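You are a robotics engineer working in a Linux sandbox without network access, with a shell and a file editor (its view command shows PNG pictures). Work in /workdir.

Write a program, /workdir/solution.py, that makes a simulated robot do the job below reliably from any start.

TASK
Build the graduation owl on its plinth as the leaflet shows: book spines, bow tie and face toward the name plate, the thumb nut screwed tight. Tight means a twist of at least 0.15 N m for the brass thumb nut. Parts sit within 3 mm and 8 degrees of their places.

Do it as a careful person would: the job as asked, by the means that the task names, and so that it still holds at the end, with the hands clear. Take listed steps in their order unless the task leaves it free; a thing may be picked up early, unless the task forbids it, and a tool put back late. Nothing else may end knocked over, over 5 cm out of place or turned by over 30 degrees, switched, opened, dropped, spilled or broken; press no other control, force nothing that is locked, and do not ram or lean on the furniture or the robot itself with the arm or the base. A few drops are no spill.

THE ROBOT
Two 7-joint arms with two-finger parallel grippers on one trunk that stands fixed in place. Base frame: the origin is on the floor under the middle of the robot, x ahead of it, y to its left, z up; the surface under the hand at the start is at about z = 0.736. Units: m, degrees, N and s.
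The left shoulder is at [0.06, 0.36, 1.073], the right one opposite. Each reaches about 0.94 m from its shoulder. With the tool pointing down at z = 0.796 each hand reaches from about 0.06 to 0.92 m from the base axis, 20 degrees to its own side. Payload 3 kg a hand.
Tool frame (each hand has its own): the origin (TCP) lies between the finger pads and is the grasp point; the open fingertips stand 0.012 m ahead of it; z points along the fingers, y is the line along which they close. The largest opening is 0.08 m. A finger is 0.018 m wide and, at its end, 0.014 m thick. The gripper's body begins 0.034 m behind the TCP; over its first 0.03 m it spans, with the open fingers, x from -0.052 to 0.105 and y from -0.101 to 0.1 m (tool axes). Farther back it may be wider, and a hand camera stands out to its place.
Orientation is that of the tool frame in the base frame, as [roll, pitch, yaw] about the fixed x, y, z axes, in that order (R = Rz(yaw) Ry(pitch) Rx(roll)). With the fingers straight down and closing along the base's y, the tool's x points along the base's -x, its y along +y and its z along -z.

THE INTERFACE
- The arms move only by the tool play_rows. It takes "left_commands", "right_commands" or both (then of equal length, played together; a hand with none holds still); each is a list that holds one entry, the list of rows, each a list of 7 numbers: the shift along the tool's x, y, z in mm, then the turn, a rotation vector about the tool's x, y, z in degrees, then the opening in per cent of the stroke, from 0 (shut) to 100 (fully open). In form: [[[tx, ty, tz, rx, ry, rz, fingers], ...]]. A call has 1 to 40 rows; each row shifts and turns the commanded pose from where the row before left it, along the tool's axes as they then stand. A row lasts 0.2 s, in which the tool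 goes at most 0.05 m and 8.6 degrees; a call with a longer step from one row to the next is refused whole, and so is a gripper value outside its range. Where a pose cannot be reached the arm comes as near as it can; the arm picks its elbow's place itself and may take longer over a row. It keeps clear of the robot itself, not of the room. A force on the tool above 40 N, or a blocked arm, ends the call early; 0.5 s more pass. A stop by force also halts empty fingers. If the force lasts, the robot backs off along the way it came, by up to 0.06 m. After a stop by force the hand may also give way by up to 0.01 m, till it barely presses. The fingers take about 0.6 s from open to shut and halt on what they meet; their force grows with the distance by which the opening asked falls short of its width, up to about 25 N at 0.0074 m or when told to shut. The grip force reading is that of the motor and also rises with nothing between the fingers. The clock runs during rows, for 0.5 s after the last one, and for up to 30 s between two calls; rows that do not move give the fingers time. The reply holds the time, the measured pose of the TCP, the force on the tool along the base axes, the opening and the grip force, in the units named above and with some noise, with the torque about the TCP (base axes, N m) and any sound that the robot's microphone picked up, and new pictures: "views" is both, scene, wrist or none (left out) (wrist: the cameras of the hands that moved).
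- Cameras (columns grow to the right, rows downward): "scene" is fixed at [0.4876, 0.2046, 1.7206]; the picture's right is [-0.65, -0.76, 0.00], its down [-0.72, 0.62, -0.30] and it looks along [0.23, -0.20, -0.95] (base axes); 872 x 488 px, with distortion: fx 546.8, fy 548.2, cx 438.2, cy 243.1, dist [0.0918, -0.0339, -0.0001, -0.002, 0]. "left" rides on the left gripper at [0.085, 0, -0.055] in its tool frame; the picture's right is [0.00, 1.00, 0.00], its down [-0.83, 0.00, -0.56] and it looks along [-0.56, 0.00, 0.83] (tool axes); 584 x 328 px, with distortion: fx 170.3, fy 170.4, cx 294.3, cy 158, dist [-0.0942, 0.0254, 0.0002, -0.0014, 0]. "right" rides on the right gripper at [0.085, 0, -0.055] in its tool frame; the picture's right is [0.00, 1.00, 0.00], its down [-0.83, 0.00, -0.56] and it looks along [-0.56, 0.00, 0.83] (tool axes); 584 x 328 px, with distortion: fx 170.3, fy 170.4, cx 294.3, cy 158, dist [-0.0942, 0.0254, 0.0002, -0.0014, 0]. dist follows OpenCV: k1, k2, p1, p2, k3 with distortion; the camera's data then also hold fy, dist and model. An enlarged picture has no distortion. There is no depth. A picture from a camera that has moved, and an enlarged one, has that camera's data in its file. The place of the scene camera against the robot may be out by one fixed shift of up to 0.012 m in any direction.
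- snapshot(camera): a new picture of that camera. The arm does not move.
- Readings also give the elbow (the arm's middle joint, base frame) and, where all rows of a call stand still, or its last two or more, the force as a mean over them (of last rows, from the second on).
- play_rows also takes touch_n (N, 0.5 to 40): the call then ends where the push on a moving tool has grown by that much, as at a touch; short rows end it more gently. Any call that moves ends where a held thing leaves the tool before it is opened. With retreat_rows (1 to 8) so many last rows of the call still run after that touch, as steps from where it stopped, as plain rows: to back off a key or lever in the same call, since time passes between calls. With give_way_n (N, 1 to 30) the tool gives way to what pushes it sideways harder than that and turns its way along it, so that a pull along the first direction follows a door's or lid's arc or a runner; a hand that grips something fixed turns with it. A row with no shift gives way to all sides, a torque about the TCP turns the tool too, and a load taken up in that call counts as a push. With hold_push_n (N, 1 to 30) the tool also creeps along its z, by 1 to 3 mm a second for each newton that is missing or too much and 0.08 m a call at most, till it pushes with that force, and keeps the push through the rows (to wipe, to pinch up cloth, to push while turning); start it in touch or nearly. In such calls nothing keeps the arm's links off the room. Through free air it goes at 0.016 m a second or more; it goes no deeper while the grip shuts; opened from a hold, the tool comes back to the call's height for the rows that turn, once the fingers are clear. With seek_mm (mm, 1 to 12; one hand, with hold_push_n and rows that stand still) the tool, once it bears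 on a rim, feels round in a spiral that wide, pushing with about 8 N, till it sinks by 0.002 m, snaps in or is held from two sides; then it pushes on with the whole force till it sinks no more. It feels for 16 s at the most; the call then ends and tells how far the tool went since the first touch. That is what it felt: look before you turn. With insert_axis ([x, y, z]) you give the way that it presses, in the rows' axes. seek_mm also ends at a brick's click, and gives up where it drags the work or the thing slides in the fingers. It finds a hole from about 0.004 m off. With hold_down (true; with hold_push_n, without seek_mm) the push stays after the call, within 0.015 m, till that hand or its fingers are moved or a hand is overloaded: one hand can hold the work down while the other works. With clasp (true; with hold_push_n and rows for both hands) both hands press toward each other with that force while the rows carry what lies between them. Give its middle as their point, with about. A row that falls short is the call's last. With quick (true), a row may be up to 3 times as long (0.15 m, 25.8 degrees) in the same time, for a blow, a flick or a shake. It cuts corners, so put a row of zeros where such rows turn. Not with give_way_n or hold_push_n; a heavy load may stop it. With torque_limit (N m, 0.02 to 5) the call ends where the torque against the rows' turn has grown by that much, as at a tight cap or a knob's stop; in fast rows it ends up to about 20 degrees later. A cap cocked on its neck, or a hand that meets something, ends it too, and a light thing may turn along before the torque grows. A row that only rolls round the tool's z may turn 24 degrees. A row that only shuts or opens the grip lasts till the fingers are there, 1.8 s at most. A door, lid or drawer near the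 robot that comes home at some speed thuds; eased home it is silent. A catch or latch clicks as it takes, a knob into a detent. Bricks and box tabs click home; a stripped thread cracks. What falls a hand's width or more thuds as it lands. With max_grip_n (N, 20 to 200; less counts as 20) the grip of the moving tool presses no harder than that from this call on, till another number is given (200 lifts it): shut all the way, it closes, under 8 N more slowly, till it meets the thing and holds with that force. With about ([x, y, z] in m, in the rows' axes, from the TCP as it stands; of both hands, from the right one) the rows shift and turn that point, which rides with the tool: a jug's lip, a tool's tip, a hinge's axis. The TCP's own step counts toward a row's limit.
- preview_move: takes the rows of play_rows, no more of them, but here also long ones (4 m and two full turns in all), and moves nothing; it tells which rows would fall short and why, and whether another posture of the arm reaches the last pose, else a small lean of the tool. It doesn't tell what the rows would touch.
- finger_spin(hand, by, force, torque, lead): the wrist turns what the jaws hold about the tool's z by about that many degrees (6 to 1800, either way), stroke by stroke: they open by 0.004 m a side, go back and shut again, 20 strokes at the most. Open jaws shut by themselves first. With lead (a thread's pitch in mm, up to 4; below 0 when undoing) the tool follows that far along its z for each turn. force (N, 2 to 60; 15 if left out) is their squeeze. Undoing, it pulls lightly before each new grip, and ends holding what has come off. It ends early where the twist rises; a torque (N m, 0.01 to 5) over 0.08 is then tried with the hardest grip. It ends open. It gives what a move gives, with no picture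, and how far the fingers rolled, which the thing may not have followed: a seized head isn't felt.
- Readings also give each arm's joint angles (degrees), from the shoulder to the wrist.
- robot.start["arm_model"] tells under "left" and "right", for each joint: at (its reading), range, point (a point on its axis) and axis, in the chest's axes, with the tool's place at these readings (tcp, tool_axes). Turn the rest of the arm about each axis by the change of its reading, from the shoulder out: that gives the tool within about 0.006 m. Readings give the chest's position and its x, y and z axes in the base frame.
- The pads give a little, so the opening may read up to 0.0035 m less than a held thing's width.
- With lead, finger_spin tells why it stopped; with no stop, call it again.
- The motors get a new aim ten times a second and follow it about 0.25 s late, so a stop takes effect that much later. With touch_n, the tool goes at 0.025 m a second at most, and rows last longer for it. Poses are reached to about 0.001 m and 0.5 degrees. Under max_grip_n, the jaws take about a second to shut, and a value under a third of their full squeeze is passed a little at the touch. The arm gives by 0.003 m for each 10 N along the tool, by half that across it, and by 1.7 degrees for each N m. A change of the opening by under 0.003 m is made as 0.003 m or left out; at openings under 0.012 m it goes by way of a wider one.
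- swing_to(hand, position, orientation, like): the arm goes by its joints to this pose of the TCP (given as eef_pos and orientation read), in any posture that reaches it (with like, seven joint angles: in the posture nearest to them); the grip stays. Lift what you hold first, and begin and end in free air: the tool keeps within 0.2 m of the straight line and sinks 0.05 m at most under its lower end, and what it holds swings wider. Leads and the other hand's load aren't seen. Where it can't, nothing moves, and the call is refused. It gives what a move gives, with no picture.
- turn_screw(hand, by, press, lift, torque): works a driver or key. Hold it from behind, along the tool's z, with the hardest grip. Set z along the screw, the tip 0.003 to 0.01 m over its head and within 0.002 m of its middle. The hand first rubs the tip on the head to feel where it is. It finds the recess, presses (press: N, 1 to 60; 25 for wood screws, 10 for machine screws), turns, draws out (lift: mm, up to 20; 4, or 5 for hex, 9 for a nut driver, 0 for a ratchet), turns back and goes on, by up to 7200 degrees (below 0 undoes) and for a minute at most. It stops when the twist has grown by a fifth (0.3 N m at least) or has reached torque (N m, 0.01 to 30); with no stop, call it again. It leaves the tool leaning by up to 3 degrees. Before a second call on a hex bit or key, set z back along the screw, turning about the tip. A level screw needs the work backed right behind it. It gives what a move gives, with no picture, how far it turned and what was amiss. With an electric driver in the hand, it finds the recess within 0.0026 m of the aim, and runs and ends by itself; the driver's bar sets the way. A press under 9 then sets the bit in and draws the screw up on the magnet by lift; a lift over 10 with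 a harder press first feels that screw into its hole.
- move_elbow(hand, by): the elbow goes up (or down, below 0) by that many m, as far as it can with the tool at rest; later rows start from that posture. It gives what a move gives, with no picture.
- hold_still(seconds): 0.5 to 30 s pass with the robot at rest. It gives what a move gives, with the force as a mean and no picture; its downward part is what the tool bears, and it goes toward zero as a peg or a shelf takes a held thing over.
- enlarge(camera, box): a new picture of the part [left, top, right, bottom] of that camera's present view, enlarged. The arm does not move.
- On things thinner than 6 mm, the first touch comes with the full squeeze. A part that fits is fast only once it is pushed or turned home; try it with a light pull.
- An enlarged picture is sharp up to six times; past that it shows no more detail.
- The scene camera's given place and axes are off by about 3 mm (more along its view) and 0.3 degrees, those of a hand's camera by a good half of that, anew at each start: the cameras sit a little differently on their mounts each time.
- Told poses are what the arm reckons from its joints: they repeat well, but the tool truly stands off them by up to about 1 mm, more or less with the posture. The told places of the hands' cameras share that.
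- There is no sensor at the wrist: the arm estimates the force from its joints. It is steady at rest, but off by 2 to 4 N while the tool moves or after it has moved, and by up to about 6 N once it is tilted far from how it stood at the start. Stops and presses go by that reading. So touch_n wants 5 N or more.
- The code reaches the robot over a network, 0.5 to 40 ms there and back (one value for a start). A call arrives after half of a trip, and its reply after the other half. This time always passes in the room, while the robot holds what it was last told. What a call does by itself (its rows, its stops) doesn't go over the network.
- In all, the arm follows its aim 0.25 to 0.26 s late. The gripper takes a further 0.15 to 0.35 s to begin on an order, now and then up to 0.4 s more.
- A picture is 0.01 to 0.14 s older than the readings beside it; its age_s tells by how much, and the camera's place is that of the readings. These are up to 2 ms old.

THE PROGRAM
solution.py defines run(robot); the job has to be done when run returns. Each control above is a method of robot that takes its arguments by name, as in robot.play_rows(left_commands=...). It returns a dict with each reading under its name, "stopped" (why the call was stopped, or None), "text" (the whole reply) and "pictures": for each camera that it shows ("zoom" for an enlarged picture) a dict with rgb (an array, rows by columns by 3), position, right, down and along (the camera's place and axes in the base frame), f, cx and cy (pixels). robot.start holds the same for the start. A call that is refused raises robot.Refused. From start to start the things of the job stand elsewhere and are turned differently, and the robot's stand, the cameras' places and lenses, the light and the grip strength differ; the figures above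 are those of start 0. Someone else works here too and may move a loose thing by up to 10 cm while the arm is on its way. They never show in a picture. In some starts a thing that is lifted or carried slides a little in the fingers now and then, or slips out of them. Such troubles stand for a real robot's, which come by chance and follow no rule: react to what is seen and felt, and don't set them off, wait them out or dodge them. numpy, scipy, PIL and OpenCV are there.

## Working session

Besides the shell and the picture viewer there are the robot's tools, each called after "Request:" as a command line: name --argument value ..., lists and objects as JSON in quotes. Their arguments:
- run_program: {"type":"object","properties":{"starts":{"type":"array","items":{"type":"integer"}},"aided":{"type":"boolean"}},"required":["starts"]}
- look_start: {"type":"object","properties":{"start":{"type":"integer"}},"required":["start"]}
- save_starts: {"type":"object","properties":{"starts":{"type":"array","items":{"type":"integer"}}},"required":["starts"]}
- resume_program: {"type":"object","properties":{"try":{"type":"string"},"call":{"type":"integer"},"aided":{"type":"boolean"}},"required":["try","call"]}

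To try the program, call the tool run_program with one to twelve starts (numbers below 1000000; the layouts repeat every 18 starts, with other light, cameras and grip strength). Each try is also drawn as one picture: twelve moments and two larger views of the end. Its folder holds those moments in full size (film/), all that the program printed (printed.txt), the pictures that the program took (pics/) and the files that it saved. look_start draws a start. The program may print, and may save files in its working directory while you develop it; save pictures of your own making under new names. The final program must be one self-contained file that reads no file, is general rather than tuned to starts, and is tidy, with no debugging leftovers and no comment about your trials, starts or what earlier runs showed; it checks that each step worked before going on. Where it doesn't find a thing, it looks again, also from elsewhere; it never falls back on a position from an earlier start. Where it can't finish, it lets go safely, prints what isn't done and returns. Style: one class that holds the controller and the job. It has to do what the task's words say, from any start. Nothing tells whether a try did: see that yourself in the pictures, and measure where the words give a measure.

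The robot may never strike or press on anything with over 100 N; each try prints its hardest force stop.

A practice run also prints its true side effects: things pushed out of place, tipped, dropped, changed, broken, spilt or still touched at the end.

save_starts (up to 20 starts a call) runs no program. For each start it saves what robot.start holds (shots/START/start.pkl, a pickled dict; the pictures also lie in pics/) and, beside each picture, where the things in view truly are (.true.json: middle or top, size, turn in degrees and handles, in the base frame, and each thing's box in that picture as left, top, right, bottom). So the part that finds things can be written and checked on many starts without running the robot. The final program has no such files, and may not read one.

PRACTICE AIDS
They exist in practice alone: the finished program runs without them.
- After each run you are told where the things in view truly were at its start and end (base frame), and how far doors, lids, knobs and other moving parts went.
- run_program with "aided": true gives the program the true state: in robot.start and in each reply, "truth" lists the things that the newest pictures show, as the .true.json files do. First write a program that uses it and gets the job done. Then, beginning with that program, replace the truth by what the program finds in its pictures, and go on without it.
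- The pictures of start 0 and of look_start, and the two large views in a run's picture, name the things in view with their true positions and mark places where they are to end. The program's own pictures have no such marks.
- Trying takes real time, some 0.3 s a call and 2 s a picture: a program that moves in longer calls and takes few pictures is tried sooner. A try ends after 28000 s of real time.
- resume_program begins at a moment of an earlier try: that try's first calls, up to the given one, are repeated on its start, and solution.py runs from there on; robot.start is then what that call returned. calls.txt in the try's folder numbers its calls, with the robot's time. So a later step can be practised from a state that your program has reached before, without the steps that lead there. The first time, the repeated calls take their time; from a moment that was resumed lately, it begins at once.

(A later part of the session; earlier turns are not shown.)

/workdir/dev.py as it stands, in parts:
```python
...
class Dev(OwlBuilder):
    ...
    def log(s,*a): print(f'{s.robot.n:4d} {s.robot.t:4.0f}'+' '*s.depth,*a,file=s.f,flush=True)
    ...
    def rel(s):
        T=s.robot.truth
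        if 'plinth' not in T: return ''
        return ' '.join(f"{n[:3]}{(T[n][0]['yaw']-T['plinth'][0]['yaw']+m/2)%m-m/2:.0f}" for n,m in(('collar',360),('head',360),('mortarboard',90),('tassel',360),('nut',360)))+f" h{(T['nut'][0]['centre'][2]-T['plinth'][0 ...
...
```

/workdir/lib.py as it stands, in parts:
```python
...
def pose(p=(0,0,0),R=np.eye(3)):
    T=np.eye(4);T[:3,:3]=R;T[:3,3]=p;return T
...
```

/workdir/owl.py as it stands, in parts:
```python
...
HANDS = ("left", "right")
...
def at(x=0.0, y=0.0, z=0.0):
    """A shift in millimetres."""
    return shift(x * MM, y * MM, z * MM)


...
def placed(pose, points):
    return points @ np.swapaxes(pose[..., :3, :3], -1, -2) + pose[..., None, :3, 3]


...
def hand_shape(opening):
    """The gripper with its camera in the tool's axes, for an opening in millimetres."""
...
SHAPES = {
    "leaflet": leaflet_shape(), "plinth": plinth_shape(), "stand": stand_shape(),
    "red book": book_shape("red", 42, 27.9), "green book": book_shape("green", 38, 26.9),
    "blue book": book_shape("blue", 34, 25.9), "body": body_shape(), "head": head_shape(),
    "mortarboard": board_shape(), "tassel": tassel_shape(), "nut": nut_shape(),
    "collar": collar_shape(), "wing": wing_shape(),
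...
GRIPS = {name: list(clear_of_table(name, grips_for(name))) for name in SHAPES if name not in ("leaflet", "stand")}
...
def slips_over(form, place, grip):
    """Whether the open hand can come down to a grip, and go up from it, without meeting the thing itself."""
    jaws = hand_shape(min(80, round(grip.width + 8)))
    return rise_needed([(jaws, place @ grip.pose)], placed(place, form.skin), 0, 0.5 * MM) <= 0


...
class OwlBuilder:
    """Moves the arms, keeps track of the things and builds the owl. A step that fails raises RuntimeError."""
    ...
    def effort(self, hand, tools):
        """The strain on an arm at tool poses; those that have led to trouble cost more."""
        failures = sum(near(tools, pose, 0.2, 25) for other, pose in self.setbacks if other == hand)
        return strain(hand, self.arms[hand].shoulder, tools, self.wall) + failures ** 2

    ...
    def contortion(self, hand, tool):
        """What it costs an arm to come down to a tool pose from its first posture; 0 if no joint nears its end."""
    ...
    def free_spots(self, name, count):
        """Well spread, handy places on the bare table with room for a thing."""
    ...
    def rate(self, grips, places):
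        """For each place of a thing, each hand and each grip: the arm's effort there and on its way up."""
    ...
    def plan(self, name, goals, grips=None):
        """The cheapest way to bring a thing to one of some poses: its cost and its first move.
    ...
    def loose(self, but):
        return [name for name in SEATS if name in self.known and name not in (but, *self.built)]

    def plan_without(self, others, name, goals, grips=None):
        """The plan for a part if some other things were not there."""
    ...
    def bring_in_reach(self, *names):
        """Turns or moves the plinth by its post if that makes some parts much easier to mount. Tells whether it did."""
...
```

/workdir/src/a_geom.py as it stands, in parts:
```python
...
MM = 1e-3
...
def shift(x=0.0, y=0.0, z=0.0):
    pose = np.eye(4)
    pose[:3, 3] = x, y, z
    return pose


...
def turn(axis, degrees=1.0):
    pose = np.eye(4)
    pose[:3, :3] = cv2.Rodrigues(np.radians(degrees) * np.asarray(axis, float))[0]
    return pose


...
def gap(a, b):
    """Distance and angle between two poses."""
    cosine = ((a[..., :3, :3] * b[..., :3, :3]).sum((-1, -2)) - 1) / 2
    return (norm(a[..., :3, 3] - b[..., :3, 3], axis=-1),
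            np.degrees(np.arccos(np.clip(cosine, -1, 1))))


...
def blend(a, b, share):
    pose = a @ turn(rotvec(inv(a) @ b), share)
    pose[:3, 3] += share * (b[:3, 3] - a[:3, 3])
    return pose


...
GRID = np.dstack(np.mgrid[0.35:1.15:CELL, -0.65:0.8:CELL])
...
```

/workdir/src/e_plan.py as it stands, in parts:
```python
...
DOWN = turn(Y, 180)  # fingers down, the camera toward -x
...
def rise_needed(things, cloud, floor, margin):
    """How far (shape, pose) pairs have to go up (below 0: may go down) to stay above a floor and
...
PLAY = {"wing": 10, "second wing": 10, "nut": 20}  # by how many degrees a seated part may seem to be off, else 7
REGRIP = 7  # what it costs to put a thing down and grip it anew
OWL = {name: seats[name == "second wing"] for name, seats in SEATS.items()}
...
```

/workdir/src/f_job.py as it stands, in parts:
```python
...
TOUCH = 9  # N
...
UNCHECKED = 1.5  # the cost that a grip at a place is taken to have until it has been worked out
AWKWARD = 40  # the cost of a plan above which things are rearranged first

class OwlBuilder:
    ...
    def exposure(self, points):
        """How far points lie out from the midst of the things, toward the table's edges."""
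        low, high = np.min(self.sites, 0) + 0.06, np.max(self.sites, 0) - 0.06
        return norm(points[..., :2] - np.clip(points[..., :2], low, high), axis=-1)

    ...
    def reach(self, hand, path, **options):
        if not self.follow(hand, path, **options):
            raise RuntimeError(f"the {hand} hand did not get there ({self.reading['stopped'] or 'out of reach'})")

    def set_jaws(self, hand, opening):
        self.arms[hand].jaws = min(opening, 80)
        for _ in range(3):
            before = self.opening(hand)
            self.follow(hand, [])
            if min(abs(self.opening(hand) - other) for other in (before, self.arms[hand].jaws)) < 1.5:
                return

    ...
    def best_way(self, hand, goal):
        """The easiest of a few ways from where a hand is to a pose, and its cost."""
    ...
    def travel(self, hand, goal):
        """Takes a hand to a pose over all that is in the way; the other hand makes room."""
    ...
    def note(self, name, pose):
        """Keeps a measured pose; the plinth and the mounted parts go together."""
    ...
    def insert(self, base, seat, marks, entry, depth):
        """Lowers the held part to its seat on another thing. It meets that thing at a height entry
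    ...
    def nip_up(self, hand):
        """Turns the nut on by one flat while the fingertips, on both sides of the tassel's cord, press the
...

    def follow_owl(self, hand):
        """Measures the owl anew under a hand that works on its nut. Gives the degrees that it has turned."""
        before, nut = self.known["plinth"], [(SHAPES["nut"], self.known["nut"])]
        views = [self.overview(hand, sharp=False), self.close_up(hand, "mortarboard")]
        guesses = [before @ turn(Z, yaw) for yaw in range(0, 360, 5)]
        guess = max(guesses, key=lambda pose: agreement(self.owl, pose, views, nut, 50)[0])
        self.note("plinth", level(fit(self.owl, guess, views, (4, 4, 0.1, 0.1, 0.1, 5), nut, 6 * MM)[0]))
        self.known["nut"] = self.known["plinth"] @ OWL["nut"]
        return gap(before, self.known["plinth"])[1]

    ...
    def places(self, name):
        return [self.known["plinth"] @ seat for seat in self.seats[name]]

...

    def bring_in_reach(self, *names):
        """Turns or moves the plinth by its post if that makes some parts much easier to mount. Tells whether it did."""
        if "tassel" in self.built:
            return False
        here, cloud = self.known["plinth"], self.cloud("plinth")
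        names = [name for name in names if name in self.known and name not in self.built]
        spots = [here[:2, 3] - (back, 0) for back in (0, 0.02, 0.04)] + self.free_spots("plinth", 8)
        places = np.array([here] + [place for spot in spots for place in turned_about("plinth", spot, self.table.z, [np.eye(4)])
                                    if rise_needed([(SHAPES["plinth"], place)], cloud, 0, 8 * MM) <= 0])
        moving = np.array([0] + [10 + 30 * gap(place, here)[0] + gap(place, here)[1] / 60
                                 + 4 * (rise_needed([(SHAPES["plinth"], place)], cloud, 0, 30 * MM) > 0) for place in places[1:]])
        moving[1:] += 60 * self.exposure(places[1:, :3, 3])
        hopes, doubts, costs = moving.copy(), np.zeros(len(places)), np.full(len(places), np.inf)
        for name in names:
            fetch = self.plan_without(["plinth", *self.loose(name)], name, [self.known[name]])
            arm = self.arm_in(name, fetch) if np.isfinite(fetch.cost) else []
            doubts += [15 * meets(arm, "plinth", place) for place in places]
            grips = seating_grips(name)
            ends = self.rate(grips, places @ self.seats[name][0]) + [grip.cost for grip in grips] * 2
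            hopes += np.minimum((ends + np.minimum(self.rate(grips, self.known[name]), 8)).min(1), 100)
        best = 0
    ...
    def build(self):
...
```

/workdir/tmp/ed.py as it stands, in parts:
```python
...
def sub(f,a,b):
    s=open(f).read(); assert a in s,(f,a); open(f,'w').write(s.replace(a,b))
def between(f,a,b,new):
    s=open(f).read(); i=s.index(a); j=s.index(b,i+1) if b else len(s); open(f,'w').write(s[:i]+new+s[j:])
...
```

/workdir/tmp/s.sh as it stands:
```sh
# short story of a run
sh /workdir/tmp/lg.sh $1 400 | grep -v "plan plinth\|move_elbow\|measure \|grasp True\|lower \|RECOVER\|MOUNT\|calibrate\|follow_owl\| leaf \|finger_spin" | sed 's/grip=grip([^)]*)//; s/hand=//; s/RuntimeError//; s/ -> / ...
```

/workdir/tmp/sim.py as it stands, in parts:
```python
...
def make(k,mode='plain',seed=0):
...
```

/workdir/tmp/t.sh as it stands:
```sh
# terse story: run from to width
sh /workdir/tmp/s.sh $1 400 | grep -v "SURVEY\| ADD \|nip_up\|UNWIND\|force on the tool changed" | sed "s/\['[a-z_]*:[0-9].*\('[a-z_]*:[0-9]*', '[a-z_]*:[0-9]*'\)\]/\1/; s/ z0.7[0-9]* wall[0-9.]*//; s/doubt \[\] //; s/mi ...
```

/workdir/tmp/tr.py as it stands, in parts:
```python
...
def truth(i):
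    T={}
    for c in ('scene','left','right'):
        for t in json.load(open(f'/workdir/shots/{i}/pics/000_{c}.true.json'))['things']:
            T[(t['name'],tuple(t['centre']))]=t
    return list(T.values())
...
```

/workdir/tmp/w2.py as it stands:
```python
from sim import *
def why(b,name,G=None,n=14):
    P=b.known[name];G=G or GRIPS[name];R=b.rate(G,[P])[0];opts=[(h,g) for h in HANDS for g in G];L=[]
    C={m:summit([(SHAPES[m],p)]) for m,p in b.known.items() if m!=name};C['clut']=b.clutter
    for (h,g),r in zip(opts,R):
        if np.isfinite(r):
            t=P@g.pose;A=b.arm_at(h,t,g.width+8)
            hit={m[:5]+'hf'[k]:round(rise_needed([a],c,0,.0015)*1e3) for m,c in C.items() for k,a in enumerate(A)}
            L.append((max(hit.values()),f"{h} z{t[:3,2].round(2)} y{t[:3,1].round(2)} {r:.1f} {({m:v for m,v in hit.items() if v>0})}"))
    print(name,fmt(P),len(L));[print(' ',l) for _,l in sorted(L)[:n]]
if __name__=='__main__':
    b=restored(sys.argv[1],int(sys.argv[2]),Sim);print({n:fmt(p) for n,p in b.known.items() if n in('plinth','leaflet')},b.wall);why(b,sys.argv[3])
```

```bash
cd /workdir/tmp; export OMP_NUM_THREADS=1; cat > w5.py <<'E'
from w2 import *
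b=make('plain0_104_blue book');n='blue book'
f=b.plan_without(['plinth',*b.loose(n)],n,[b.known[n]]);print(fmt(f))
P=b.known[n];G=GRIPS[n];R=b.rate(G,[P])[0];opts=[(h,g) for h in HANDS for g in G]
for (h,g),r in zip(opts,R):
    if np.isfinite(r): print(h,fmt(g),round(r,1),b.contortion(h,P@g.pose),slips_over(SHAPES[n],P,g))
for h in HANDS:
  for g in G:
    t=P@g.pose
    if t[0,2]>.1 and placed(t,hand_shape(70).corners)[:,2].min()>b.table.z:
        print(h,t[:3,2].round(2),t[:3,1].round(1),(g.pose[:3,3]*1e3).round(),b.effort(h,t).round(1),b.effort(h,at(z=220)@t).round(1),round(b.contortion(h,t),1))
E
python w5.py
```

```text
cost=3.88 hand=left grip=grip(z[ 0.   0.5 -0.8] x[-0.  -0.8 -0.5] at[ -0.  -18.6  17.7]) goal=(864.5,65.0,733.1 y-123.2 t0.0) last=True
left grip(z[ 0.   0.5 -0.8] x[-0.  -0.8 -0.5] at[ -0.  -18.6  17.7]) 0.4 0 True
left grip(z[ 0.   0.5 -0.8] x[-0.  -0.8 -0.5] at[-0.  -1.6 17.7]) 1.5 0 True
left grip(z[ 0.   0.3 -1. ] x[-0.  -1.  -0.3] at[ -0.  -17.9  16.8]) 4.5 0 True
left grip(z[ 0.   0.3 -0.9] x[0.  0.9 0.3] at[ -0. -18.  17.]) 5.4 0 True
left grip(z[ 0.   0.6 -0.8] x[0.  0.8 0.6] at[-0.  -1.7 17.7]) 6.8 0 True
left grip(z[ 0.   0.6 -0.8] x[0.  0.8 0.6] at[ -0.  -18.7  17.7]) 7.6 0 True
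left [ 0.2  0.3 -0.9] [ 0.8 -0.5  0. ] [ 0.  0. 17.] inf inf 130.7
left [ 0.2  0.3 -0.9] [ 0.8 -0.5  0. ] [31.  0. 17.] inf inf 109.1
left [ 0.3  0.5 -0.8] [ 0.8 -0.5  0. ] [ 0.  0. 18.] inf inf 151.9
left [ 0.3  0.5 -0.8] [ 0.8 -0.5  0. ] [31.  0. 18.] inf inf 48.7
left [ 0.4  0.6 -0.7] [ 0.8 -0.5  0. ] [ 0.  0. 18.] inf inf 134.2
left [ 0.4  0.6 -0.7] [ 0.8 -0.5  0. ] [31.  0. 18.] inf inf 71.8
left [ 0.4  0.6 -0.6] [ 0.8 -0.5  0. ] [ 0.  0. 17.] inf inf 157.2
left [ 0.4  0.6 -0.6] [ 0.8 -0.5  0. ] [31.  0. 17.] inf inf 131.0
left [ 0.3  0.4 -0.8] [-0.8  0.5 -0. ] [31. -0. 18.] inf inf 85.9
left [ 0.3  0.4 -0.8] [-0.8  0.5 -0. ] [ 0.  0. 18.] inf inf 123.2
left [ 0.2  0.3 -0.9] [-0.8  0.5 -0. ] [31. -0. 17.] inf inf 89.3
left [ 0.2  0.3 -0.9] [-0.8  0.5 -0. ] [ 0.  0. 17.] inf inf 170.2
left [ 0.4 -0.3 -0.8] [0.5 0.8 0. ] [ -0. -19.  18.] 0.4 0.0 0
left [ 0.4 -0.3 -0.8] [0.5 0.8 0. ] [-0. -2. 18.] 1.5 0.2 0
left [ 0.3 -0.2 -0.9] [0.5 0.8 0. ] [ -0. -18.  17.] 4.5 1.1 0
left [ 0.3 -0.2 -0.9] [0.5 0.8 0. ] [-0. -1. 17.] inf 6.8 3.9
left [ 0.3 -0.2 -0.9] [-0.5 -0.8 -0. ] [-0. -1. 17.] inf 5.3 0.1
left [ 0.3 -0.2 -0.9] [-0.5 -0.8 -0. ] [ -0. -18.  17.] 5.4 3.1 0
left [ 0.5 -0.3 -0.8] [-0.5 -0.8 -0. ] [-0. -2. 18.] 6.8 4.4 0
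left [ 0.5 -0.3 -0.8] [-0.5 -0.8 -0. ] [ -0. -19.  18.] 7.6 5.1 0
left [ 0.6 -0.4 -0.7] [-0.5 -0.8 -0. ] [-0. -2. 18.] inf 7.2 0
left [ 0.6 -0.4 -0.7] [-0.5 -0.8 -0. ] [ -0. -19.  18.] inf inf 0
left [ 0.6 -0.4 -0.6] [-0.5 -0.8 -0. ] [-0. -2. 17.] inf inf 0
left [ 0.6 -0.4 -0.6] [-0.5 -0.8 -0. ] [ -0. -19.  17.] inf inf 0
right [ 0.2  0.3 -0.9] [ 0.8 -0.5  0. ] [ 0.  0. 17.] inf inf 82.2
right [ 0.2  0.3 -0.9] [ 0.8 -0.5  0. ] [31.  0. 17.] inf inf 56.6
right [ 0.3  0.5 -0.8] [ 0.8 -0.5  0. ] [ 0.  0. 18.] inf inf 53.9
right [ 0.3  0.5 -0.8] [ 0.8 -0.5  0. ] [31.  0. 18.] inf inf 29.7
right [ 0.4  0.6 -0.7] [ 0.8 -0.5  0. ] [ 0.  0. 18.] inf inf 73.6
right [ 0.4  0.6 -0.7] [ 0.8 -0.5  0. ] [31.  0. 18.] inf inf 5.8
right [ 0.4  0.6 -0.6] [ 0.8 -0.5  0. ] [ 0.  0. 17.] inf inf 40.2
right [ 0.4  0.6 -0.6] [ 0.8 -0.5  0. ] [31.  0. 17.] inf inf 0.0
right [ 0.3  0.4 -0.8] [-0.8  0.5 -0. ] [31. -0. 18.] inf 5.9 21.2
right [ 0.3  0.4 -0.8] [-0.8  0.5 -0. ] [ 0.  0. 18.] inf inf 88.2
right [ 0.2  0.3 -0.9] [-0.8  0.5 -0. ] [31. -0. 17.] inf inf 74.3
right [ 0.2  0.3 -0.9] [-0.8  0.5 -0. ] [ 0.  0. 17.] inf inf 121.2
right [ 0.4 -0.3 -0.8] [0.5 0.8 0. ] [ -0. -19.  18.] inf inf 210.7
right [ 0.4 -0.3 -0.8] [0.5 0.8 0. ] [-0. -2. 18.] inf inf 121.5
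right [ 0.3 -0.2 -0.9] [0.5 0.8 0. ] [ -0. -18.  17.] inf inf 348.7
right [ 0.3 -0.2 -0.9] [0.5 0.8 0. ] [-0. -1. 17.] inf inf 240.0
right [ 0.3 -0.2 -0.9] [-0.5 -0.8 -0. ] [-0. -1. 17.] inf inf 355.2
right [ 0.3 -0.2 -0.9] [-0.5 -0.8 -0. ] [ -0. -18.  17.] inf inf 268.8
right [ 0.5 -0.3 -0.8] [-0.5 -0.8 -0. ] [-0. -2. 18.] inf inf 268.2
right [ 0.5 -0.3 -0.8] [-0.5 -0.8 -0. ] [ -0. -19.  18.] inf inf 208.2
right [ 0.6 -0.4 -0.7] [-0.5 -0.8 -0. ] [-0. -2. 18.] inf inf 195.7
right [ 0.6 -0.4 -0.7] [-0.5 -0.8 -0. ] [ -0. -19.  18.] inf inf 167.4
right [ 0.6 -0.4 -0.6] [-0.5 -0.8 -0. ] [-0. -2. 17.] inf inf 148.6
right [ 0.6 -0.4 -0.6] [-0.5 -0.8 -0. ] [ -0. -19.  17.] inf inf 185.3
```

```bash
cd /workdir/tmp; export OMP_NUM_THREADS=1; cat > w5.py <<'E'
from w2 import *
b=make('plain0_104_blue book');n='blue book'
print(np.round(b.free_spots('plinth',8),3).tolist())
o=b.outlook
def f(p,*a):
    c=o(p,*a);print(fmt(p),round(c),round(b.plan('plinth',[p]).cost,1));return c
b.outlook=f
print(b.bring_in_reach(n,'nut'))
E
python w5.py
```

```text
[[0.698, 0.255], [0.778, 0.178], [1.012, 0.425], [1.072, -0.182], [1.032, 0.503], [1.095, 0.452], [1.13, -0.24], [1.108, 0.533]]
(721.0,255.7,733.0 y30.8 t0.0) 120 0.0
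(777.5,177.5,733.0 y120.0 t0.0) 120 0.0
(721.0,255.7,733.0 y-15.0 t0.0) 120 0.0
(777.5,177.5,733.0 y-60.0 t0.0) 120 0.0
(721.0,255.7,733.0 y135.0 t0.0) 120 0.0
(777.5,177.5,733.0 y15.0 t0.0) 120 0.0
(721.0,255.7,733.0 y-135.0 t0.0) 120 0.0
(777.5,177.5,733.0 y60.0 t0.0) 120 0.0
(721.0,255.7,733.0 y-60.0 t0.0) 120 0.0
(777.5,177.5,733.0 y-165.0 t0.0) 120 0.0
(721.0,255.7,733.0 y75.0 t0.0) 120 0.0
False
```

```bash
cd /workdir/tmp; cat > n4.py <<'E'
from ed import *
A,E,F='a_geom.py','e_plan.py','f_job.py'
between(F,'        merit -= 0.3 * self.exposure','        spots = []','''        needed, out = min(norm(np.ptp(SHAPES[name].corners, axis=0)[:2]) / 2, 0.05) + 12 * MM, self.exposure(GRID)
        merit = np.where((room > needed) & (out < 0.14), merit - 0.3 * out - np.maximum(out - 0.06, 0), -np.inf)
''')
build()
E
python n4.py; export OMP_NUM_THREADS=1; python w5.py; (time python sim.py plain 0 > sim_plain.txt) 2>&1 | grep real & sleep 540; cat sim_plain.txt
```

```text
[[0.698, 0.255], [0.72, -0.07], [0.778, 0.178], [0.605, 0.118], [0.692, 0.348], [0.622, 0.215], [0.822, -0.037], [0.73, -0.15]]
(721.0,255.7,733.0 y30.8 t0.0) 120 0.0
(692.5,347.5,733.0 y120.0 t0.0) 21 0.0
(692.5,347.5,733.0 y-75.0 t0.0) 17 0.0
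(692.5,347.5,733.0 y45.0 t0.0) 20 0.0
(692.5,347.5,733.0 y-30.0 t0.0) 21 0.0
(692.5,347.5,733.0 y-90.0 t0.0) 18 0.0
(777.5,177.5,733.0 y120.0 t0.0) 120 0.0
(692.5,347.5,733.0 y30.0 t0.0) 22 0.0
(692.5,347.5,733.0 y105.0 t0.0) 19 0.0
(721.0,255.7,733.0 y-15.0 t0.0) 120 0.0
(622.5,215.0,733.0 y30.0 t0.0) 120 0.0
True
0 157s pli0_(657.5,85.0,733.7 y75.0 t0.0) red10_ red2 gre3 blu16_ blu2 bod3 win13h win5 sec21h sec10~ sec1 col4 hea3 mor0 tas3 nut7_ nut0
1 323s red14_ red3 gre10_ gre1 blu15_ blu1 bod4 pli1_(690.0,12.5,736.5 y-120.0 t0.0) win2 sec43h sec16h sec6 col4 hea7 mor0 pli30_(690.0,12.5,736.5 y165.0 t0.0) tas2 nut14_ nut0
2 110s red13 gre5 blu9 bod2 pli0_(687.5,177.5,741.8 y-105.0 t0.0) win11~ win0 sec3 pli0_(742.5,237.5,741.8 y-30.0 t0.0) col1 hea4 mor3 tas2 nut18_ nut0
3 102s red11_ red3 gre1 blu10_ blu1 bod3 win11h win3 sec10ASIDE[ 0.9 -0.   0.4] pli1_(775.8,75.3,743.5 y-105.0 t0.0) sec1 col6 hea1 mor6 tas3 nut5
4 76s red4_ red2 gre9_ gre2 blu5 bod3 win3 sec12h sec3 pli1_(590.0,55.0,737.6 y-165.0 t0.0) col9 hea1 mor2 tas3 nut16_ nut0
5 66s red11_ red4 gre11_ gre4 blu9 bod1 pli1_(775.0,242.5,736.5 y75.0 t0.0) win1 sec2 col7 hea16_ hea4 mor2 tas2 nut0
```

```bash
cd /workdir/tmp; pkill -f sim.py; cat sim_plain.txt | tail -n +7; cat > n5.py <<'E'
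from ed import *
A,E,F='a_geom.py','e_plan.py','f_job.py'
sub(E,'REGRIP = 7 ','REGRIP = 11 ')
sub(F,'AWKWARD = 40 ','AWKWARD = 48 ')
between(F,'        moving = np.array([0] + [10','        hopes, doubts','''        moving = np.array([0] + [self.haulage(place, cloud) for place in places[1:]])
''')
sub(F,'''    def bring_in_reach''','''    def haulage(self, place, cloud):
        """What it costs to carry the plinth to a place: the farther and higher, and the more cramped there, the more."""
        here, form = self.known["plinth"], SHAPES["plinth"]
        rise = rise_needed([(form, blend(here, place, share)) for share in np.linspace(0, 1, 7)], cloud, self.table.z, 12 * MM)
        way, angle = gap(here, place)
        return (REGRIP + 200 * rise + 30 * way + angle / 60 + 60 * self.exposure(place[:3, 3])
                + 4 * (rise_needed([(form, place)], cloud, 0, 30 * MM) > 0))

    def bring_in_reach''')
sub(F,'''    def follow_owl''','''    def straighten_tassel(self, hand):
        """Closes the fingers loosely round the place where the tassel's knot belongs."""
        tools = [self.known["tassel"] @ at(50, 0, 7) @ turn(Z, yaw) @ DOWN for yaw in (0, 180)]
        tool = min(tools, key=lambda tool: min(self.effort(hand, tool), 9) + self.best_way(hand, tool)[0])
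        self.arms[hand].jaws = 50
        self.travel(hand, at(z=30) @ tool)
        self.reach(hand, [tool], touch_n=TOUCH)
        for opening in (24, 18, 12, 40):
            self.set_jaws(hand, opening)
        self.reach(hand, [at(z=30) @ tool], pace=15)

    def follow_owl''')
build()
E
python n5.py; cd ..; grep -n "nip_up\|follow_owl" runs/034_start1001/log.txt | cut -c1-140; ls runs/034_start1001/state*|tr '\n' ' '; cat > solution.py <<'E'
import sys; sys.path.insert(0,'/workdir')
import dev,glob
from dev import *
def job(d):
    hand=min(HANDS,key=lambda h:d.tool(h)[2,3])
    for h in HANDS: d.arms[h].aim=d.tool(h);d.arms[h].jaws=d.opening(h)
    d.robot.snapshot(camera=hand);d.robot.snapshot(camera='scene')
    T=d.robot.truth['plinth'][0];d.note('plinth',shift(*T['centre'][:2],d.known['plinth'][2,3])@turn(Z,T['yaw']));d.known['nut']=d.known['plinth']@OWL['nut']
    def look(m): d.robot.snapshot(camera='scene');d.robot.snapshot(camera=hand);d.log(m,d.rel(),d.robot.truth['plinth'][0]['yaw'])
    d.follow_owl(hand);look('start')
    for k in range(4):
        for a in (-10,-20):
            d.known['tassel']=d.known['plinth']@at(z=182)@turn(Z,a);d.straighten_tassel(hand);look(f'STRAIGHT {a}');d.follow_owl(hand)
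        for _ in range(2): d.nip_up(hand);d.follow_owl(hand)
def run(robot): dev.run(robot,job,sorted(glob.glob('/workdir/runs/034_start1001/state*.pkl'),key=lambda f:int(f.split('state')[-1][:-4]))[-1])
E
```

```text
500:1278 1593    follow_owl right -> 0.42 3s col0 hea-1 mor0 tas-19 nut53 h102 err[0.9 -0.6 0.1 y0 T0] (661.2,-1.7,952.1 y16.7 t179.8)
502:1282 1664    follow_owl right -> 0.16 3s col1 hea0 mor1 tas-18 nut26 h101 err[1.7 -0.1 0.1 y1 T0] (661.2,-2.0,947.0 y-11.4 t179.7)
504:1286 1722    follow_owl right -> 2.83 4s col0 hea0 mor0 tas-19 nut-73 h99 err[-0.4 -0.6 0.1 y0 T0] (661.9,-1.9,946.4 y-113.5 t179.8)
506:1290 1791    follow_owl right -> 3.47 3s col0 hea0 mor0 tas-19 nut-86 h98 err[-0.8 0.4 0.2 y1 T0] (663.0,-4.1,947.0 y169.5 t179.6)
508:1294 1862    follow_owl right -> 0.10 3s col0 hea0 mor0 tas-19 nut-23 h97 err[-0.2 0.8 0.2 y1 T0] (663.3,-4.6,948.5 y113.0 t179.9)
510:1298 1930    follow_owl right -> 11.65 3s col0 hea0 mor0 tas-19 nut-24 h96 err[-0.4 0.4 0.2 y0 T0] (661.1,-3.2,946.1 y149.1 t179.5)
512:1302 1946    follow_owl right -> 0.12 3s col0 hea0 mor0 tas-19 nut-27 h96 err[-0.5 0.2 0.2 y0 T0] (660.3,-2.9,948.3 y144.3 t179.9)
513:1309 1964    nip_up right -> 0.13 37s
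514:1311 1964    follow_owl right -> 0.36 3s col0 hea0 mor0 tas-20 nut-71 h96 err[-0.2 -2.6 0.1 y-0 T0] (660.6,-2.8,947.7 y-115.3 t160.1)
515:1318 1979    nip_up right -> 0.15 34s
516:1320 1979    follow_owl right -> 0.01 3s col0 hea0 mor0 tas-20 nut-111 h96 err[0.3 -1.8 0.1 y-0 T0] (660.3,-5.3,947.3 y-115.7 t159.8)
517:1327 1995    nip_up right -> 0.17 34s
518:1329 1995    follow_owl right -> 0.21 3s col0 hea-1 mor-1 tas-20 nut-155 h96 err[-0.6 -1.6 0.1 y-0 T0] (660.6,-5.0,947.6 y-115.6 t160.0)
519:1336 2010    nip_up right -> 0.15 30s
520:1338 2010    follow_owl right -> 0.27 3s col-1 hea-1 mor-1 tas-21 nut160 h96 err[-0.6 -1.6 0.1 y-1 T0] (660.8,-5.1,946.7 y-116.1 t160.0)
521:1345 2025    nip_up right -> 0.58 30s
522:1347 2025    follow_owl right -> 7.63 3s col0 hea-1 mor-1 tas-21 nut127 h96 err[-0.5 -2.4 -0.0 y-0 T0] (661.2,-4.4,947.5 y-116.1 t160.0)
523:1354 2040    nip_up right -> 0.54 28s
524:1356 2040    follow_owl right -> 4.42 3s col-1 hea-1 mor-1 tas-21 nut126 h96 err[-0.1 -0.8 -0.1 y-1 T0] (661.0,-5.1,948.0 y-124.2 t160.0
525:1363 2056    nip_up right -> 0.55 27s
526:1365 2056    follow_owl right -> 8.83 3s col-1 hea-1 mor-1 tas-21 nut126 h96 err[0.9 -0.6 0.0 y-1 T0] (661.0,-4.0,947.6 y-128.1 t159.7)
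runs/034_start1001/state0.pkl runs/034_start1001/state1227.pkl runs/034_start1001/state1254.pkl runs/034_start1001/state233.pkl runs/034_start1001/state280.pkl runs/034_start1001/state483.pkl runs/034_start1001/state502.pkl runs/034_start1001/state55.pkl runs/034_start1001/state609.pkl runs/034_start1001/state84.pkl runs/034_start1001/state875.pkl runs/034_start1001/state894.pkl runs/034_start1001/state921.pkl runs/034_start1001/state947.pkl 
```

```bash
cd /workdir; cat > solution.py <<'E'
import sys; sys.path.insert(0,'/workdir')
import dev
from dev import *
def test(d,hand):
    for a in (-10,-20):
        d.known['tassel']=d.known['plinth']@at(z=182)@turn(Z,a);d.straighten_tassel(hand);d.follow_owl(hand);d.log('STRAIGHT',a)
def spin_down(d,hand):
    OwlBuilder.spin_down(d,hand);test(d,hand);d.hh=hand
def withdraw(d):
    if d.tight: test(d,d.hh)
    OwlBuilder.withdraw(d)
Dev.spin_down=spin_down;Dev.withdraw=withdraw
run=dev.run
E
echo "dict(p=0.12,nut=.5,tassel=.35)" > tmp/cfg.txt
```

```text
(no output)
```

Request:
run_program --starts '[1000,1004,1006,1007]' --aided true

```text
start 1000: the program ran to its end; ended at 2252 s after 1322 calls; force stops 0; side effects: none; picture: runs/036_start1000/film.png
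truly, at the start (base frame, m): owl plinth middle [0.585, 0.225, 0.831], turned 124.0 degrees; red wooden book middle [0.712, 0.18, 0.741], turned -90.0 degrees; green wooden book middle [0.611, 0.376, 0.741], turned 163.0 degrees; blue wooden book middle [0.796, 0.079, 0.741], turned -115.0 degrees; owl body middle [0.758, 0.359, 0.759], turned 98.0 degrees; owl wing middle [0.841, -0.025, 0.756], turned 39.0 degrees; owl wing middle [0.748, 0.266, 0.756], turned 31.0 degrees; bow tie collar middle [0.885, -0.155, 0.739], turned -72.0 degrees; owl head middle [0.803, 0.181, 0.753], turned 76.0 degrees; mortarboard middle [0.726, -0.125, 0.741], turned -115.0 degrees; gold tassel middle [0.686, -0.021, 0.769], turned -85.0 degrees; brass thumb nut middle [0.598, -0.104, 0.741], turned 78.0 degrees; sticker box middle [0.587, -0.435, 0.746], turned -86.0 degrees; raisin box middle [0.585, -0.34, 0.746], turned -89.0 degrees
truly, at the end (base frame, m): owl plinth middle [0.672, 0.089, 0.831], turned 146.0 degrees; red wooden book middle [0.672, 0.088, 0.755], turned 146.0 degrees; green wooden book middle [0.672, 0.089, 0.771], turned 146.0 degrees; blue wooden book middle [0.672, 0.089, 0.787], turned 146.0 degrees; owl body middle [0.672, 0.089, 0.821], turned 146.0 degrees; owl wing middle [0.651, 0.103, 0.826], turned 146.0 degrees; owl wing middle [0.692, 0.075, 0.826], turned -34.0 degrees; bow tie collar middle [0.676, 0.095, 0.853], turned 146.0 degrees; owl head middle [0.674, 0.091, 0.879], turned 145.0 degrees; mortarboard middle [0.672, 0.089, 0.907], turned 55.0 degrees; gold tassel middle [0.66, 0.105, 0.905], turned 126.0 degrees; brass thumb nut middle [0.672, 0.089, 0.928], turned 112.0 degrees; raisin box middle [0.585, -0.34, 0.746], turned -89.0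 degrees; sticker box middle [0.587, -0.435, 0.746], turned -86.0 degrees; crayon box middle [0.583, -0.245, 0.746], turned -92.0 degrees
Trouble: the blue book is not where it was.
Trouble: the blue book is not to be seen.
Trouble: the second wing has slipped out of the hand.
Trouble: the right hand did not get there (out of reach).
Trouble: the tassel has slipped out of the hand.
Trouble: the tassel is not to be seen.
Trouble: the tassel is not to be seen.
Trouble: the tassel is not to be seen.
Trouble: the tassel is not to be seen.
Trouble: the tassel is not to be seen.
Trouble: the fingers did not close on the tassel as they should.
Trouble: the tassel is not to be seen.
Trouble: the fingers did not close on the tassel as they should.
The owl is built and its nut is tight.

start 1004: the program ran to its end; ended at 1867 s after 1769 calls; force stops 0; side effects: ow button on the floor; picture: runs/036_start1004/film.png
truly, at the start (base frame, m): owl plinth middle [0.722, 0.257, 0.832], turned 31.0 degrees; red wooden book middle [0.588, 0.158, 0.742], turned 143.0 degrees; green wooden book middle [0.656, 0.395, 0.742], turned 99.0 degrees; blue wooden book middle [0.866, 0.067, 0.742], turned -123.0 degrees; owl body middle [0.878, 0.385, 0.76], turned 76.0 degrees; owl wing middle [0.805, -0.113, 0.757], turned -170.0 degrees; owl wing middle [0.613, 0.304, 0.757], turned -7.0 degrees; bow tie collar middle [0.601, 0.023, 0.74], turned -147.0 degrees; owl head middle [0.775, 0.407, 0.754], turned -38.0 degrees; mortarboard middle [0.635, -0.141, 0.742], turned -107.0 degrees; gold tassel middle [0.766, 0.053, 0.77], turned -79.0 degrees; brass thumb nut middle [0.681, 0.16, 0.741], turned -173.0 degrees; crayon box middle [0.603, -0.272, 0.747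], turned -92.0 degrees; wing stand middle [0.731, 0.047, 0.763], turned -79.0 degrees; raisin box middle [0.604, -0.367, 0.747], turned -89.0 degrees; gift tray middle [0.832, -0.364, 0.749], turned -89.0 degrees
truly, at the end (base frame, m): owl plinth middle [0.772, 0.21, 0.832], turned 91.0 degrees; red wooden book middle [0.773, 0.21, 0.756], turned 91.0 degrees; green wooden book middle [0.772, 0.21, 0.772], turned 91.0 degrees; blue wooden book middle [0.772, 0.21, 0.788], turned 91.0 degrees; owl body middle [0.772, 0.21, 0.822], turned 91.0 degrees; owl wing middle [0.773, 0.185, 0.828], turned -89.0 degrees; owl wing middle [0.771, 0.235, 0.828], turned 91.0 degrees; bow tie collar middle [0.78, 0.21, 0.854], turned 91.0 degrees; owl head middle [0.775, 0.21, 0.88], turned 92.0 degrees; mortarboard middle [0.773, 0.21, 0.908], turned 1.0 degrees; gold tassel middle [0.78, 0.23, 0.906], turned 71.0 degrees; raisin box middle [0.604, -0.367, 0.747], turned -89.0 degrees; sticker box middle [0.606, -0.462, 0.747], turned -86.0 degrees; crayon box middle [0.603, -0.272, 0.747], turned -92.0 degrees
Trouble: the red book has slipped out of the hand.
Trouble: the head is not where it was.
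Trouble: the head has slipped out of the hand.
Trouble: the mortarboard has slipped out of the hand.
Trouble: the nut has slipped out of the hand.
Trouble: the nut is not to be seen.
Trouble: the nut is not to be seen.
Trouble: the nut is not to be seen.
Trouble: the nut is not to be seen.
Trouble: the nut is not to be seen.
Trouble: the nut is not to be seen.
Trouble: the nut is not to be seen.
Trouble: the nut is not to be seen.
Trouble: the nut is not to be seen.
Trouble: the nut is not where it was.
Trouble: the nut is not where it was.
Not done: nut.

start 1006: the program ran to its end; ended at 916 s after 831 calls; force stops 0; side effects: none; picture: runs/036_start1006/film.png
truly, at the start (base frame, m): owl plinth middle [0.797, 0.07, 0.848], turned 178.0 degrees; red wooden book middle [0.707, 0.214, 0.757], turned -149.0 degrees; green wooden book middle [0.68, 0.341, 0.757], turned -164.0 degrees; blue wooden book middle [0.831, 0.236, 0.757], turned -79.0 degrees; owl body middle [0.917, 0.347, 0.775], turned -100.0 degrees; owl wing middle [0.901, 0.047, 0.773], turned 3.0 degrees; owl wing middle [0.683, -0.182, 0.773], turned 70.0 degrees; bow tie collar middle [0.614, -0.21, 0.755], turned -171.0 degrees; owl head middle [0.845, -0.085, 0.769], turned 163.0 degrees; mortarboard middle [0.855, -0.205, 0.757], turned -19.0 degrees; gold tassel middle [0.74, -0.075, 0.785], turned -127.0 degrees; brass thumb nut middle [0.675, 0.059, 0.757], turned 41.0 degrees; crayon box middle [0.584, -0.299, 0.762], turned -99.0 degrees; wing stand middle [0.713, -0.053, 0.778], turned -127.0 degrees; raisin box middle [0.574, -0.393, 0.762], turned -96.0 degrees; sticker box middle [0.564, -0.488, 0.762], turned -93.0 degrees
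truly, at the end (base frame, m): owl plinth middle [0.668, 0.319, 0.848], turned 0.0 degrees; red wooden book middle [0.668, 0.319, 0.771], turned 1.0 degrees; green wooden book middle [0.668, 0.319, 0.787], turned -1.0 degrees; blue wooden book middle [0.668, 0.319, 0.803], turned 0.0 degrees; owl body middle [0.668, 0.319, 0.837], turned 0.0 degrees; owl wing middle [0.921, 0.03, 0.76], turned 85.0 degrees; owl wing middle [0.692, 0.319, 0.843], turned 0.0 degrees; bow tie collar middle [0.614, -0.21, 0.755], turned -171.0 degrees; owl head middle [0.845, -0.085, 0.769], turned 163.0 degrees; mortarboard middle [0.855, -0.205, 0.757], turned -19.0 degrees; gold tassel middle [0.74, -0.075, 0.785], turned -127.0 degrees; brass thumb nut middle [0.675, 0.059, 0.757], turned 41.0 degrees; raisin box middle [0.574, -0.393, 0.762], turned -96.0 degrees; sticker box middle [0.564, -0.488, 0.762], turned -93.0 degrees; crayon box middle [0.584, -0.299, 0.762], turned -99.0 degrees
Trouble: the left hand did not get there (out of reach).
Trouble: the green book has slipped out of the hand.
Trouble: no grip is free on the second wing.
Trouble: the fingers did not close on the second wing as they should.
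Trouble: the second wing is not where it was.
Trouble: no grip is free on the second wing.
Trouble: no grip is free on the second wing.
Trouble: no grip is free on the second wing.
Trouble: no grip is free on the second wing.
Trouble: no grip is free on the second wing.
Trouble: no grip is free on the second wing.
Trouble: no grip is free on the second wing.
Trouble: no grip is free on the second wing.
Trouble: no grip is free on the second wing.
Not done: second wing, collar, head, mortarboard, tassel, nut.

start 1007: the program ran to its end; ended at 1890 s after 1092 calls; force stops 0; side effects: none; picture: runs/036_start1007/film.png
truly, at the start (base frame, m): owl plinth middle [0.757, 0.045, 0.844], turned 3.0 degrees; red wooden book middle [0.656, 0.177, 0.753], turned 115.0 degrees; green wooden book middle [0.584, 0.395, 0.753], turned 129.0 degrees; blue wooden book middle [0.659, 0.29, 0.753], turned -178.0 degrees; owl body middle [0.752, 0.36, 0.771], turned -58.0 degrees; owl wing middle [0.664, 0.027, 0.751], turned 133.0 degrees; owl wing middle [0.839, -0.031, 0.768], turned 112.0 degrees; bow tie collar middle [0.799, -0.188, 0.751], turned -132.0 degrees; owl head middle [0.79, 0.159, 0.765], turned -97.0 degrees; mortarboard middle [0.616, 0.077, 0.753], turned 167.0 degrees; gold tassel middle [0.694, -0.069, 0.781], turned -92.0 degrees; brass thumb nut middle [0.769, -0.077, 0.753], turned 99.0 degrees; crayon box middle [0.574, -0.288, 0.758], turned -92.0 degrees; wing stand middle [0.659, -0.067, 0.774], turned -92.0 degrees; raisin box middle [0.576, -0.383, 0.758], turned -89.0 degrees; gift tray middle [0.804, -0.379, 0.76], turned -89.0 degrees
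truly, at the end (base frame, m): owl plinth middle [0.667, 0.269, 0.844], turned -166.0 degrees; red wooden book middle [0.667, 0.269, 0.767], turned -166.0 degrees; green wooden book middle [0.666, 0.269, 0.783], turned -166.0 degrees; blue wooden book middle [0.666, 0.269, 0.799], turned -166.0 degrees; owl body middle [0.666, 0.269, 0.833], turned -167.0 degrees; owl wing middle [0.642, 0.264, 0.839], turned -168.0 degrees; owl wing middle [0.69, 0.275, 0.839], turned 13.0 degrees; bow tie collar middle [0.665, 0.276, 0.865], turned -168.0 degrees; owl head middle [0.666, 0.272, 0.891], turned -169.0 degrees; mortarboard middle [0.667, 0.269, 0.919], turned 11.0 degrees; gold tassel middle [0.646, 0.271, 0.917], turned 173.0 degrees; brass thumb nut middle [0.667, 0.269, 0.94], turned 67.0 degrees; raisin box middle [0.576, -0.383, 0.758], turned -89.0 degrees; crayon box middle [0.574, -0.288, 0.758], turned -92.0 degrees; sticker box middle [0.577, -0.478, 0.758], turned -86.0 degrees
Trouble: the nut is not where it was.
Trouble: the green book has turned in the hand.
Trouble: the plinth has slipped out of the hand.
Trouble: the nut has slipped out of the hand.
Trouble: the nut is not to be seen.
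Trouble: the nut has slipped out of the hand.
Trouble: the nut does not get tight.
The owl is built and its nut is tight.
```

```bash
cd /workdir; cp solution.py tmp/sol036.py; cp owl.py solution.py; cat > tmp/tg.sh <<'E'
grep -E "follow_owl|nip_up|STRAIGHT" /workdir/runs/$1/log.txt | sed -E 's/^ *[0-9]+ +[0-9]+ +//; s/follow_owl [a-z]+ -> ([0-9.]+) [0-9]+s col(-?[0-9]+) hea(-?[0-9]+) mor(-?[0-9]+) tas(-?[0-9]+) nut(-?[0-9]+) h(-?[0-9]+).*/o\1,m\4,t\5,n\6,h\7/; s/nip_up [a-z]+ -> (-?[0-9.]+).*/N\1/; s/o([0-9]+)\.[0-9]+/o\1/; s/STRAIGHT /S/' | tr '\n' ' ' | cut -c1-1500; echo
E
sh tmp/tg.sh 036_start1000; sh tmp/tg.sh 036_start1007; sh tmp/t.sh 036_start1006 0 420 140
```

```text
o4,m0,t-21,n-151,h102 o4,m0,t-23,n-127,h102 o4,m0,t-23,n-139,h100 o5,m0,t-24,n-127,h100 o7,m0,t-24,n-173,h98 o2,m-1,t-25,n-45,h98 o5,m0,t-25,n-176,h97 o0,m-1,t-25,n-180,h97 o0,m0,t-17,n-179,h97 S-10 o0,m-1,t-19,n-180,h97 S-20 N0.04 o0,m-1,t-20,n135,h97 N0.08 o0,m-1,t-20,n90,h97 N0.10 o0,m-1,t-20,n45,h97 N0.16 o0,m-1,t-20,n3,h97 N0.23 o0,m-1,t-20,n-34,h97 N0.49 o27,m-1,t-20,n-35,h97 o0,m-1,t-20,n-35,h97 S-10 o0,m-1,t-20,n-34,h97 S-20 

o1,m-1,t-21,n35,h101 o1,m-1,t-21,n-40,h100 o5,m0,t-13,n-121,h99 o11,m0,t-13,n163,h98 o0,m0,t-13,n136,h96 o0,m0,t-13,n134,h96 o0,m0,t-11,n134,h96 S-10 o0,m0,t-18,n133,h96 S-20 N0.07 o2,m-3,t-21,n88,h96 N0.03 o0,m-3,t-21,n44,h96 N0.09 o0,m-3,t-21,n0,h96 N0.09 o0,m-4,t-21,n-45,h96 N0.12 o0,m-4,t-21,n-89,h96 N0.10 o0,m-3,t-21,n-126,h96 N0.18 o2,m-3,t-21,n-126,h96 N0.17 o2,m-3,t-21,n-126,h96 N0.10 o1,m-3,t-21,n-127,h96 N0.16 o1,m-4,t-21,n-127,h96 N0.13 o0,m-4,t-21,n-127,h96 N0.14 o2,m-3,t-21,n-126,h96 o0,m-3,t-21,n-127,h96 o0,m-4,t-21,n-127,h96 o1,m-3,t-21,n-127,h96 S-10 o0,m-3,t-21,n-127,h96 S-20 N0.17 o2,m-4,t-21,n-127,h96 N0.13 o2,m-4,t-21,n-127,h96 N0.49 o20,m-3,t-21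,n-126,h96 N0.60 o23,m-3,t-21,n-127,h96 o4,m-3,t-21,n-127,h96 S-10 o0,m-3,t-21,n-127,h96 S-20 

50 identify 27s #1 q1.33
55 examine red book #2 q1.48 (708.0,214.6,748.2 y-149.1 t0.0) err[1.0 0.6 -0.8 y-0 T0]
55 plan red book cost=0.00 left  L
55 plan green book cost=0.00 left  L
55 plan blue book cost=0.42 left  L
55 plan body cost=1.78 left  L
55 BRING_IN_REACH done [31, 27]
55 plan red book cost=3.50 left  L
66 plan red book cost=0.43 left  L
82 plan green book cost=5.96 left  L
86 !! play_rows ['left hand row 4 (row 4: joint 6 at its end (1 is at the shoulder); short by 0.019 m and 0.0 degrees)'] 
86 follow FAILED left (651.2,332.3,859.5 y16.2 t130.1) aim (651.0,332.7,812.8 y16.2 t130.0)  [-1.5, -1.8, -4.2]
86 RAISED ('the left hand did not get there (out of reach)') 'travel:1218', 'reach:1136'
132 identify 2s #12 q0.96
132 plan green book cost=6.97 left  L
146 plan green book cost=11.05 left  L
147 INJECT DROP green book (697.7,313.0,808.5 y-164.5 t0.7)
150 RAISED ('the green book has slipped out of the hand') 'reach:1135', 'follow:1129'
192 identify 9s doubt ['green book'] #16 q0.94
197 examine green book #17 q0.80 (698.5,298.5,777.0 y-162.5 t90.0) err[0.9 -0.1 1.0 y0 T90]
197 plan green book cost=7.79 left  L
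210 plan green book cost=4.65 left  L
226 plan blue book cost=13.63 left  L
237 plan blue book cost=11.88 left  L
254 plan body cost=7.54 left  L
266 plan body cost=0.91 left  L
283 plan wing cost=inf
283 plan wing cost=inf
283 plan second wing cost=18.47 right  -
283 plan second wing cost=inf
283 plan wing cost=0.00 right  L
283 plan second wing cost=inf
283 BRING_IN_REACH done [162, 162, 162, 162, 159, 187, 159, 195, 159, 240, 162]
283 plan wing cost=18.47 right  -
297 plan wing cost=17.13 right  -
297 PUT_DOWN (686.9,-131.9,753.3 y60.0 t65.5)
303 plan wing cost=2.04 right  L
314 plan wing cost=2.21 right  L
328 plan second wing cost=inf
328 BRING_IN_REACH done [144, 144, 144, 144, 144, 144, 144, 144, 144, 144, 144]
328 plan second wing cost=inf
328 CLEAR_WAY .. second wing ..
328 plan second wing cost=inf
328 plan second wing cost=inf
328 plan nut cost=0.00 left  L
328 BRING_IN_REACH done [157, 144, 144, 144, 144, 144, 144, 144, 144, 144, 144]
328 plan second wing cost=inf
328 FISH_OUT second wing
328 plan second wing cost=inf
328 CLEAR_WAY .. second wing .. ..
328 plan second wing cost=26.19 left  L
328 plan second wing cost=26.19 left  L
328 SHIFT_TO plinth ..
328 RAISED ('no grip is free on the second wing') ['fish_out:1964']
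371 identify 2s #54 q0.98
371 plan second wing cost=inf
371 CLEAR_WAY .. second wing ..
371 plan second wing cost=inf
371 plan second wing cost=inf
371 plan nut cost=0.00 left  L
371 BRING_IN_REACH done [157, 144, 144, 144, 144, 144, 144, 144, 144, 144, 144]
371 plan second wing cost=inf
371 FISH_OUT second wing
371 plan second wing cost=inf
371 CLEAR_WAY .. second wing .. ..
371 plan second wing cost=26.19 left  L
371 plan second wing cost=26.19 left  L
371 SHIFT_TO plinth ..
382 PUT_DOWN (667.5,320.0,750.7 y0.0 t0.0)
388 plan second wing cost=inf
388 FISH_OUT second wing
388 plan second wing cost=26.19 left  L
397 RAISED ('the fingers did not close on the second wing as they should') ['fish_out:1962', 'pick:1682']
```

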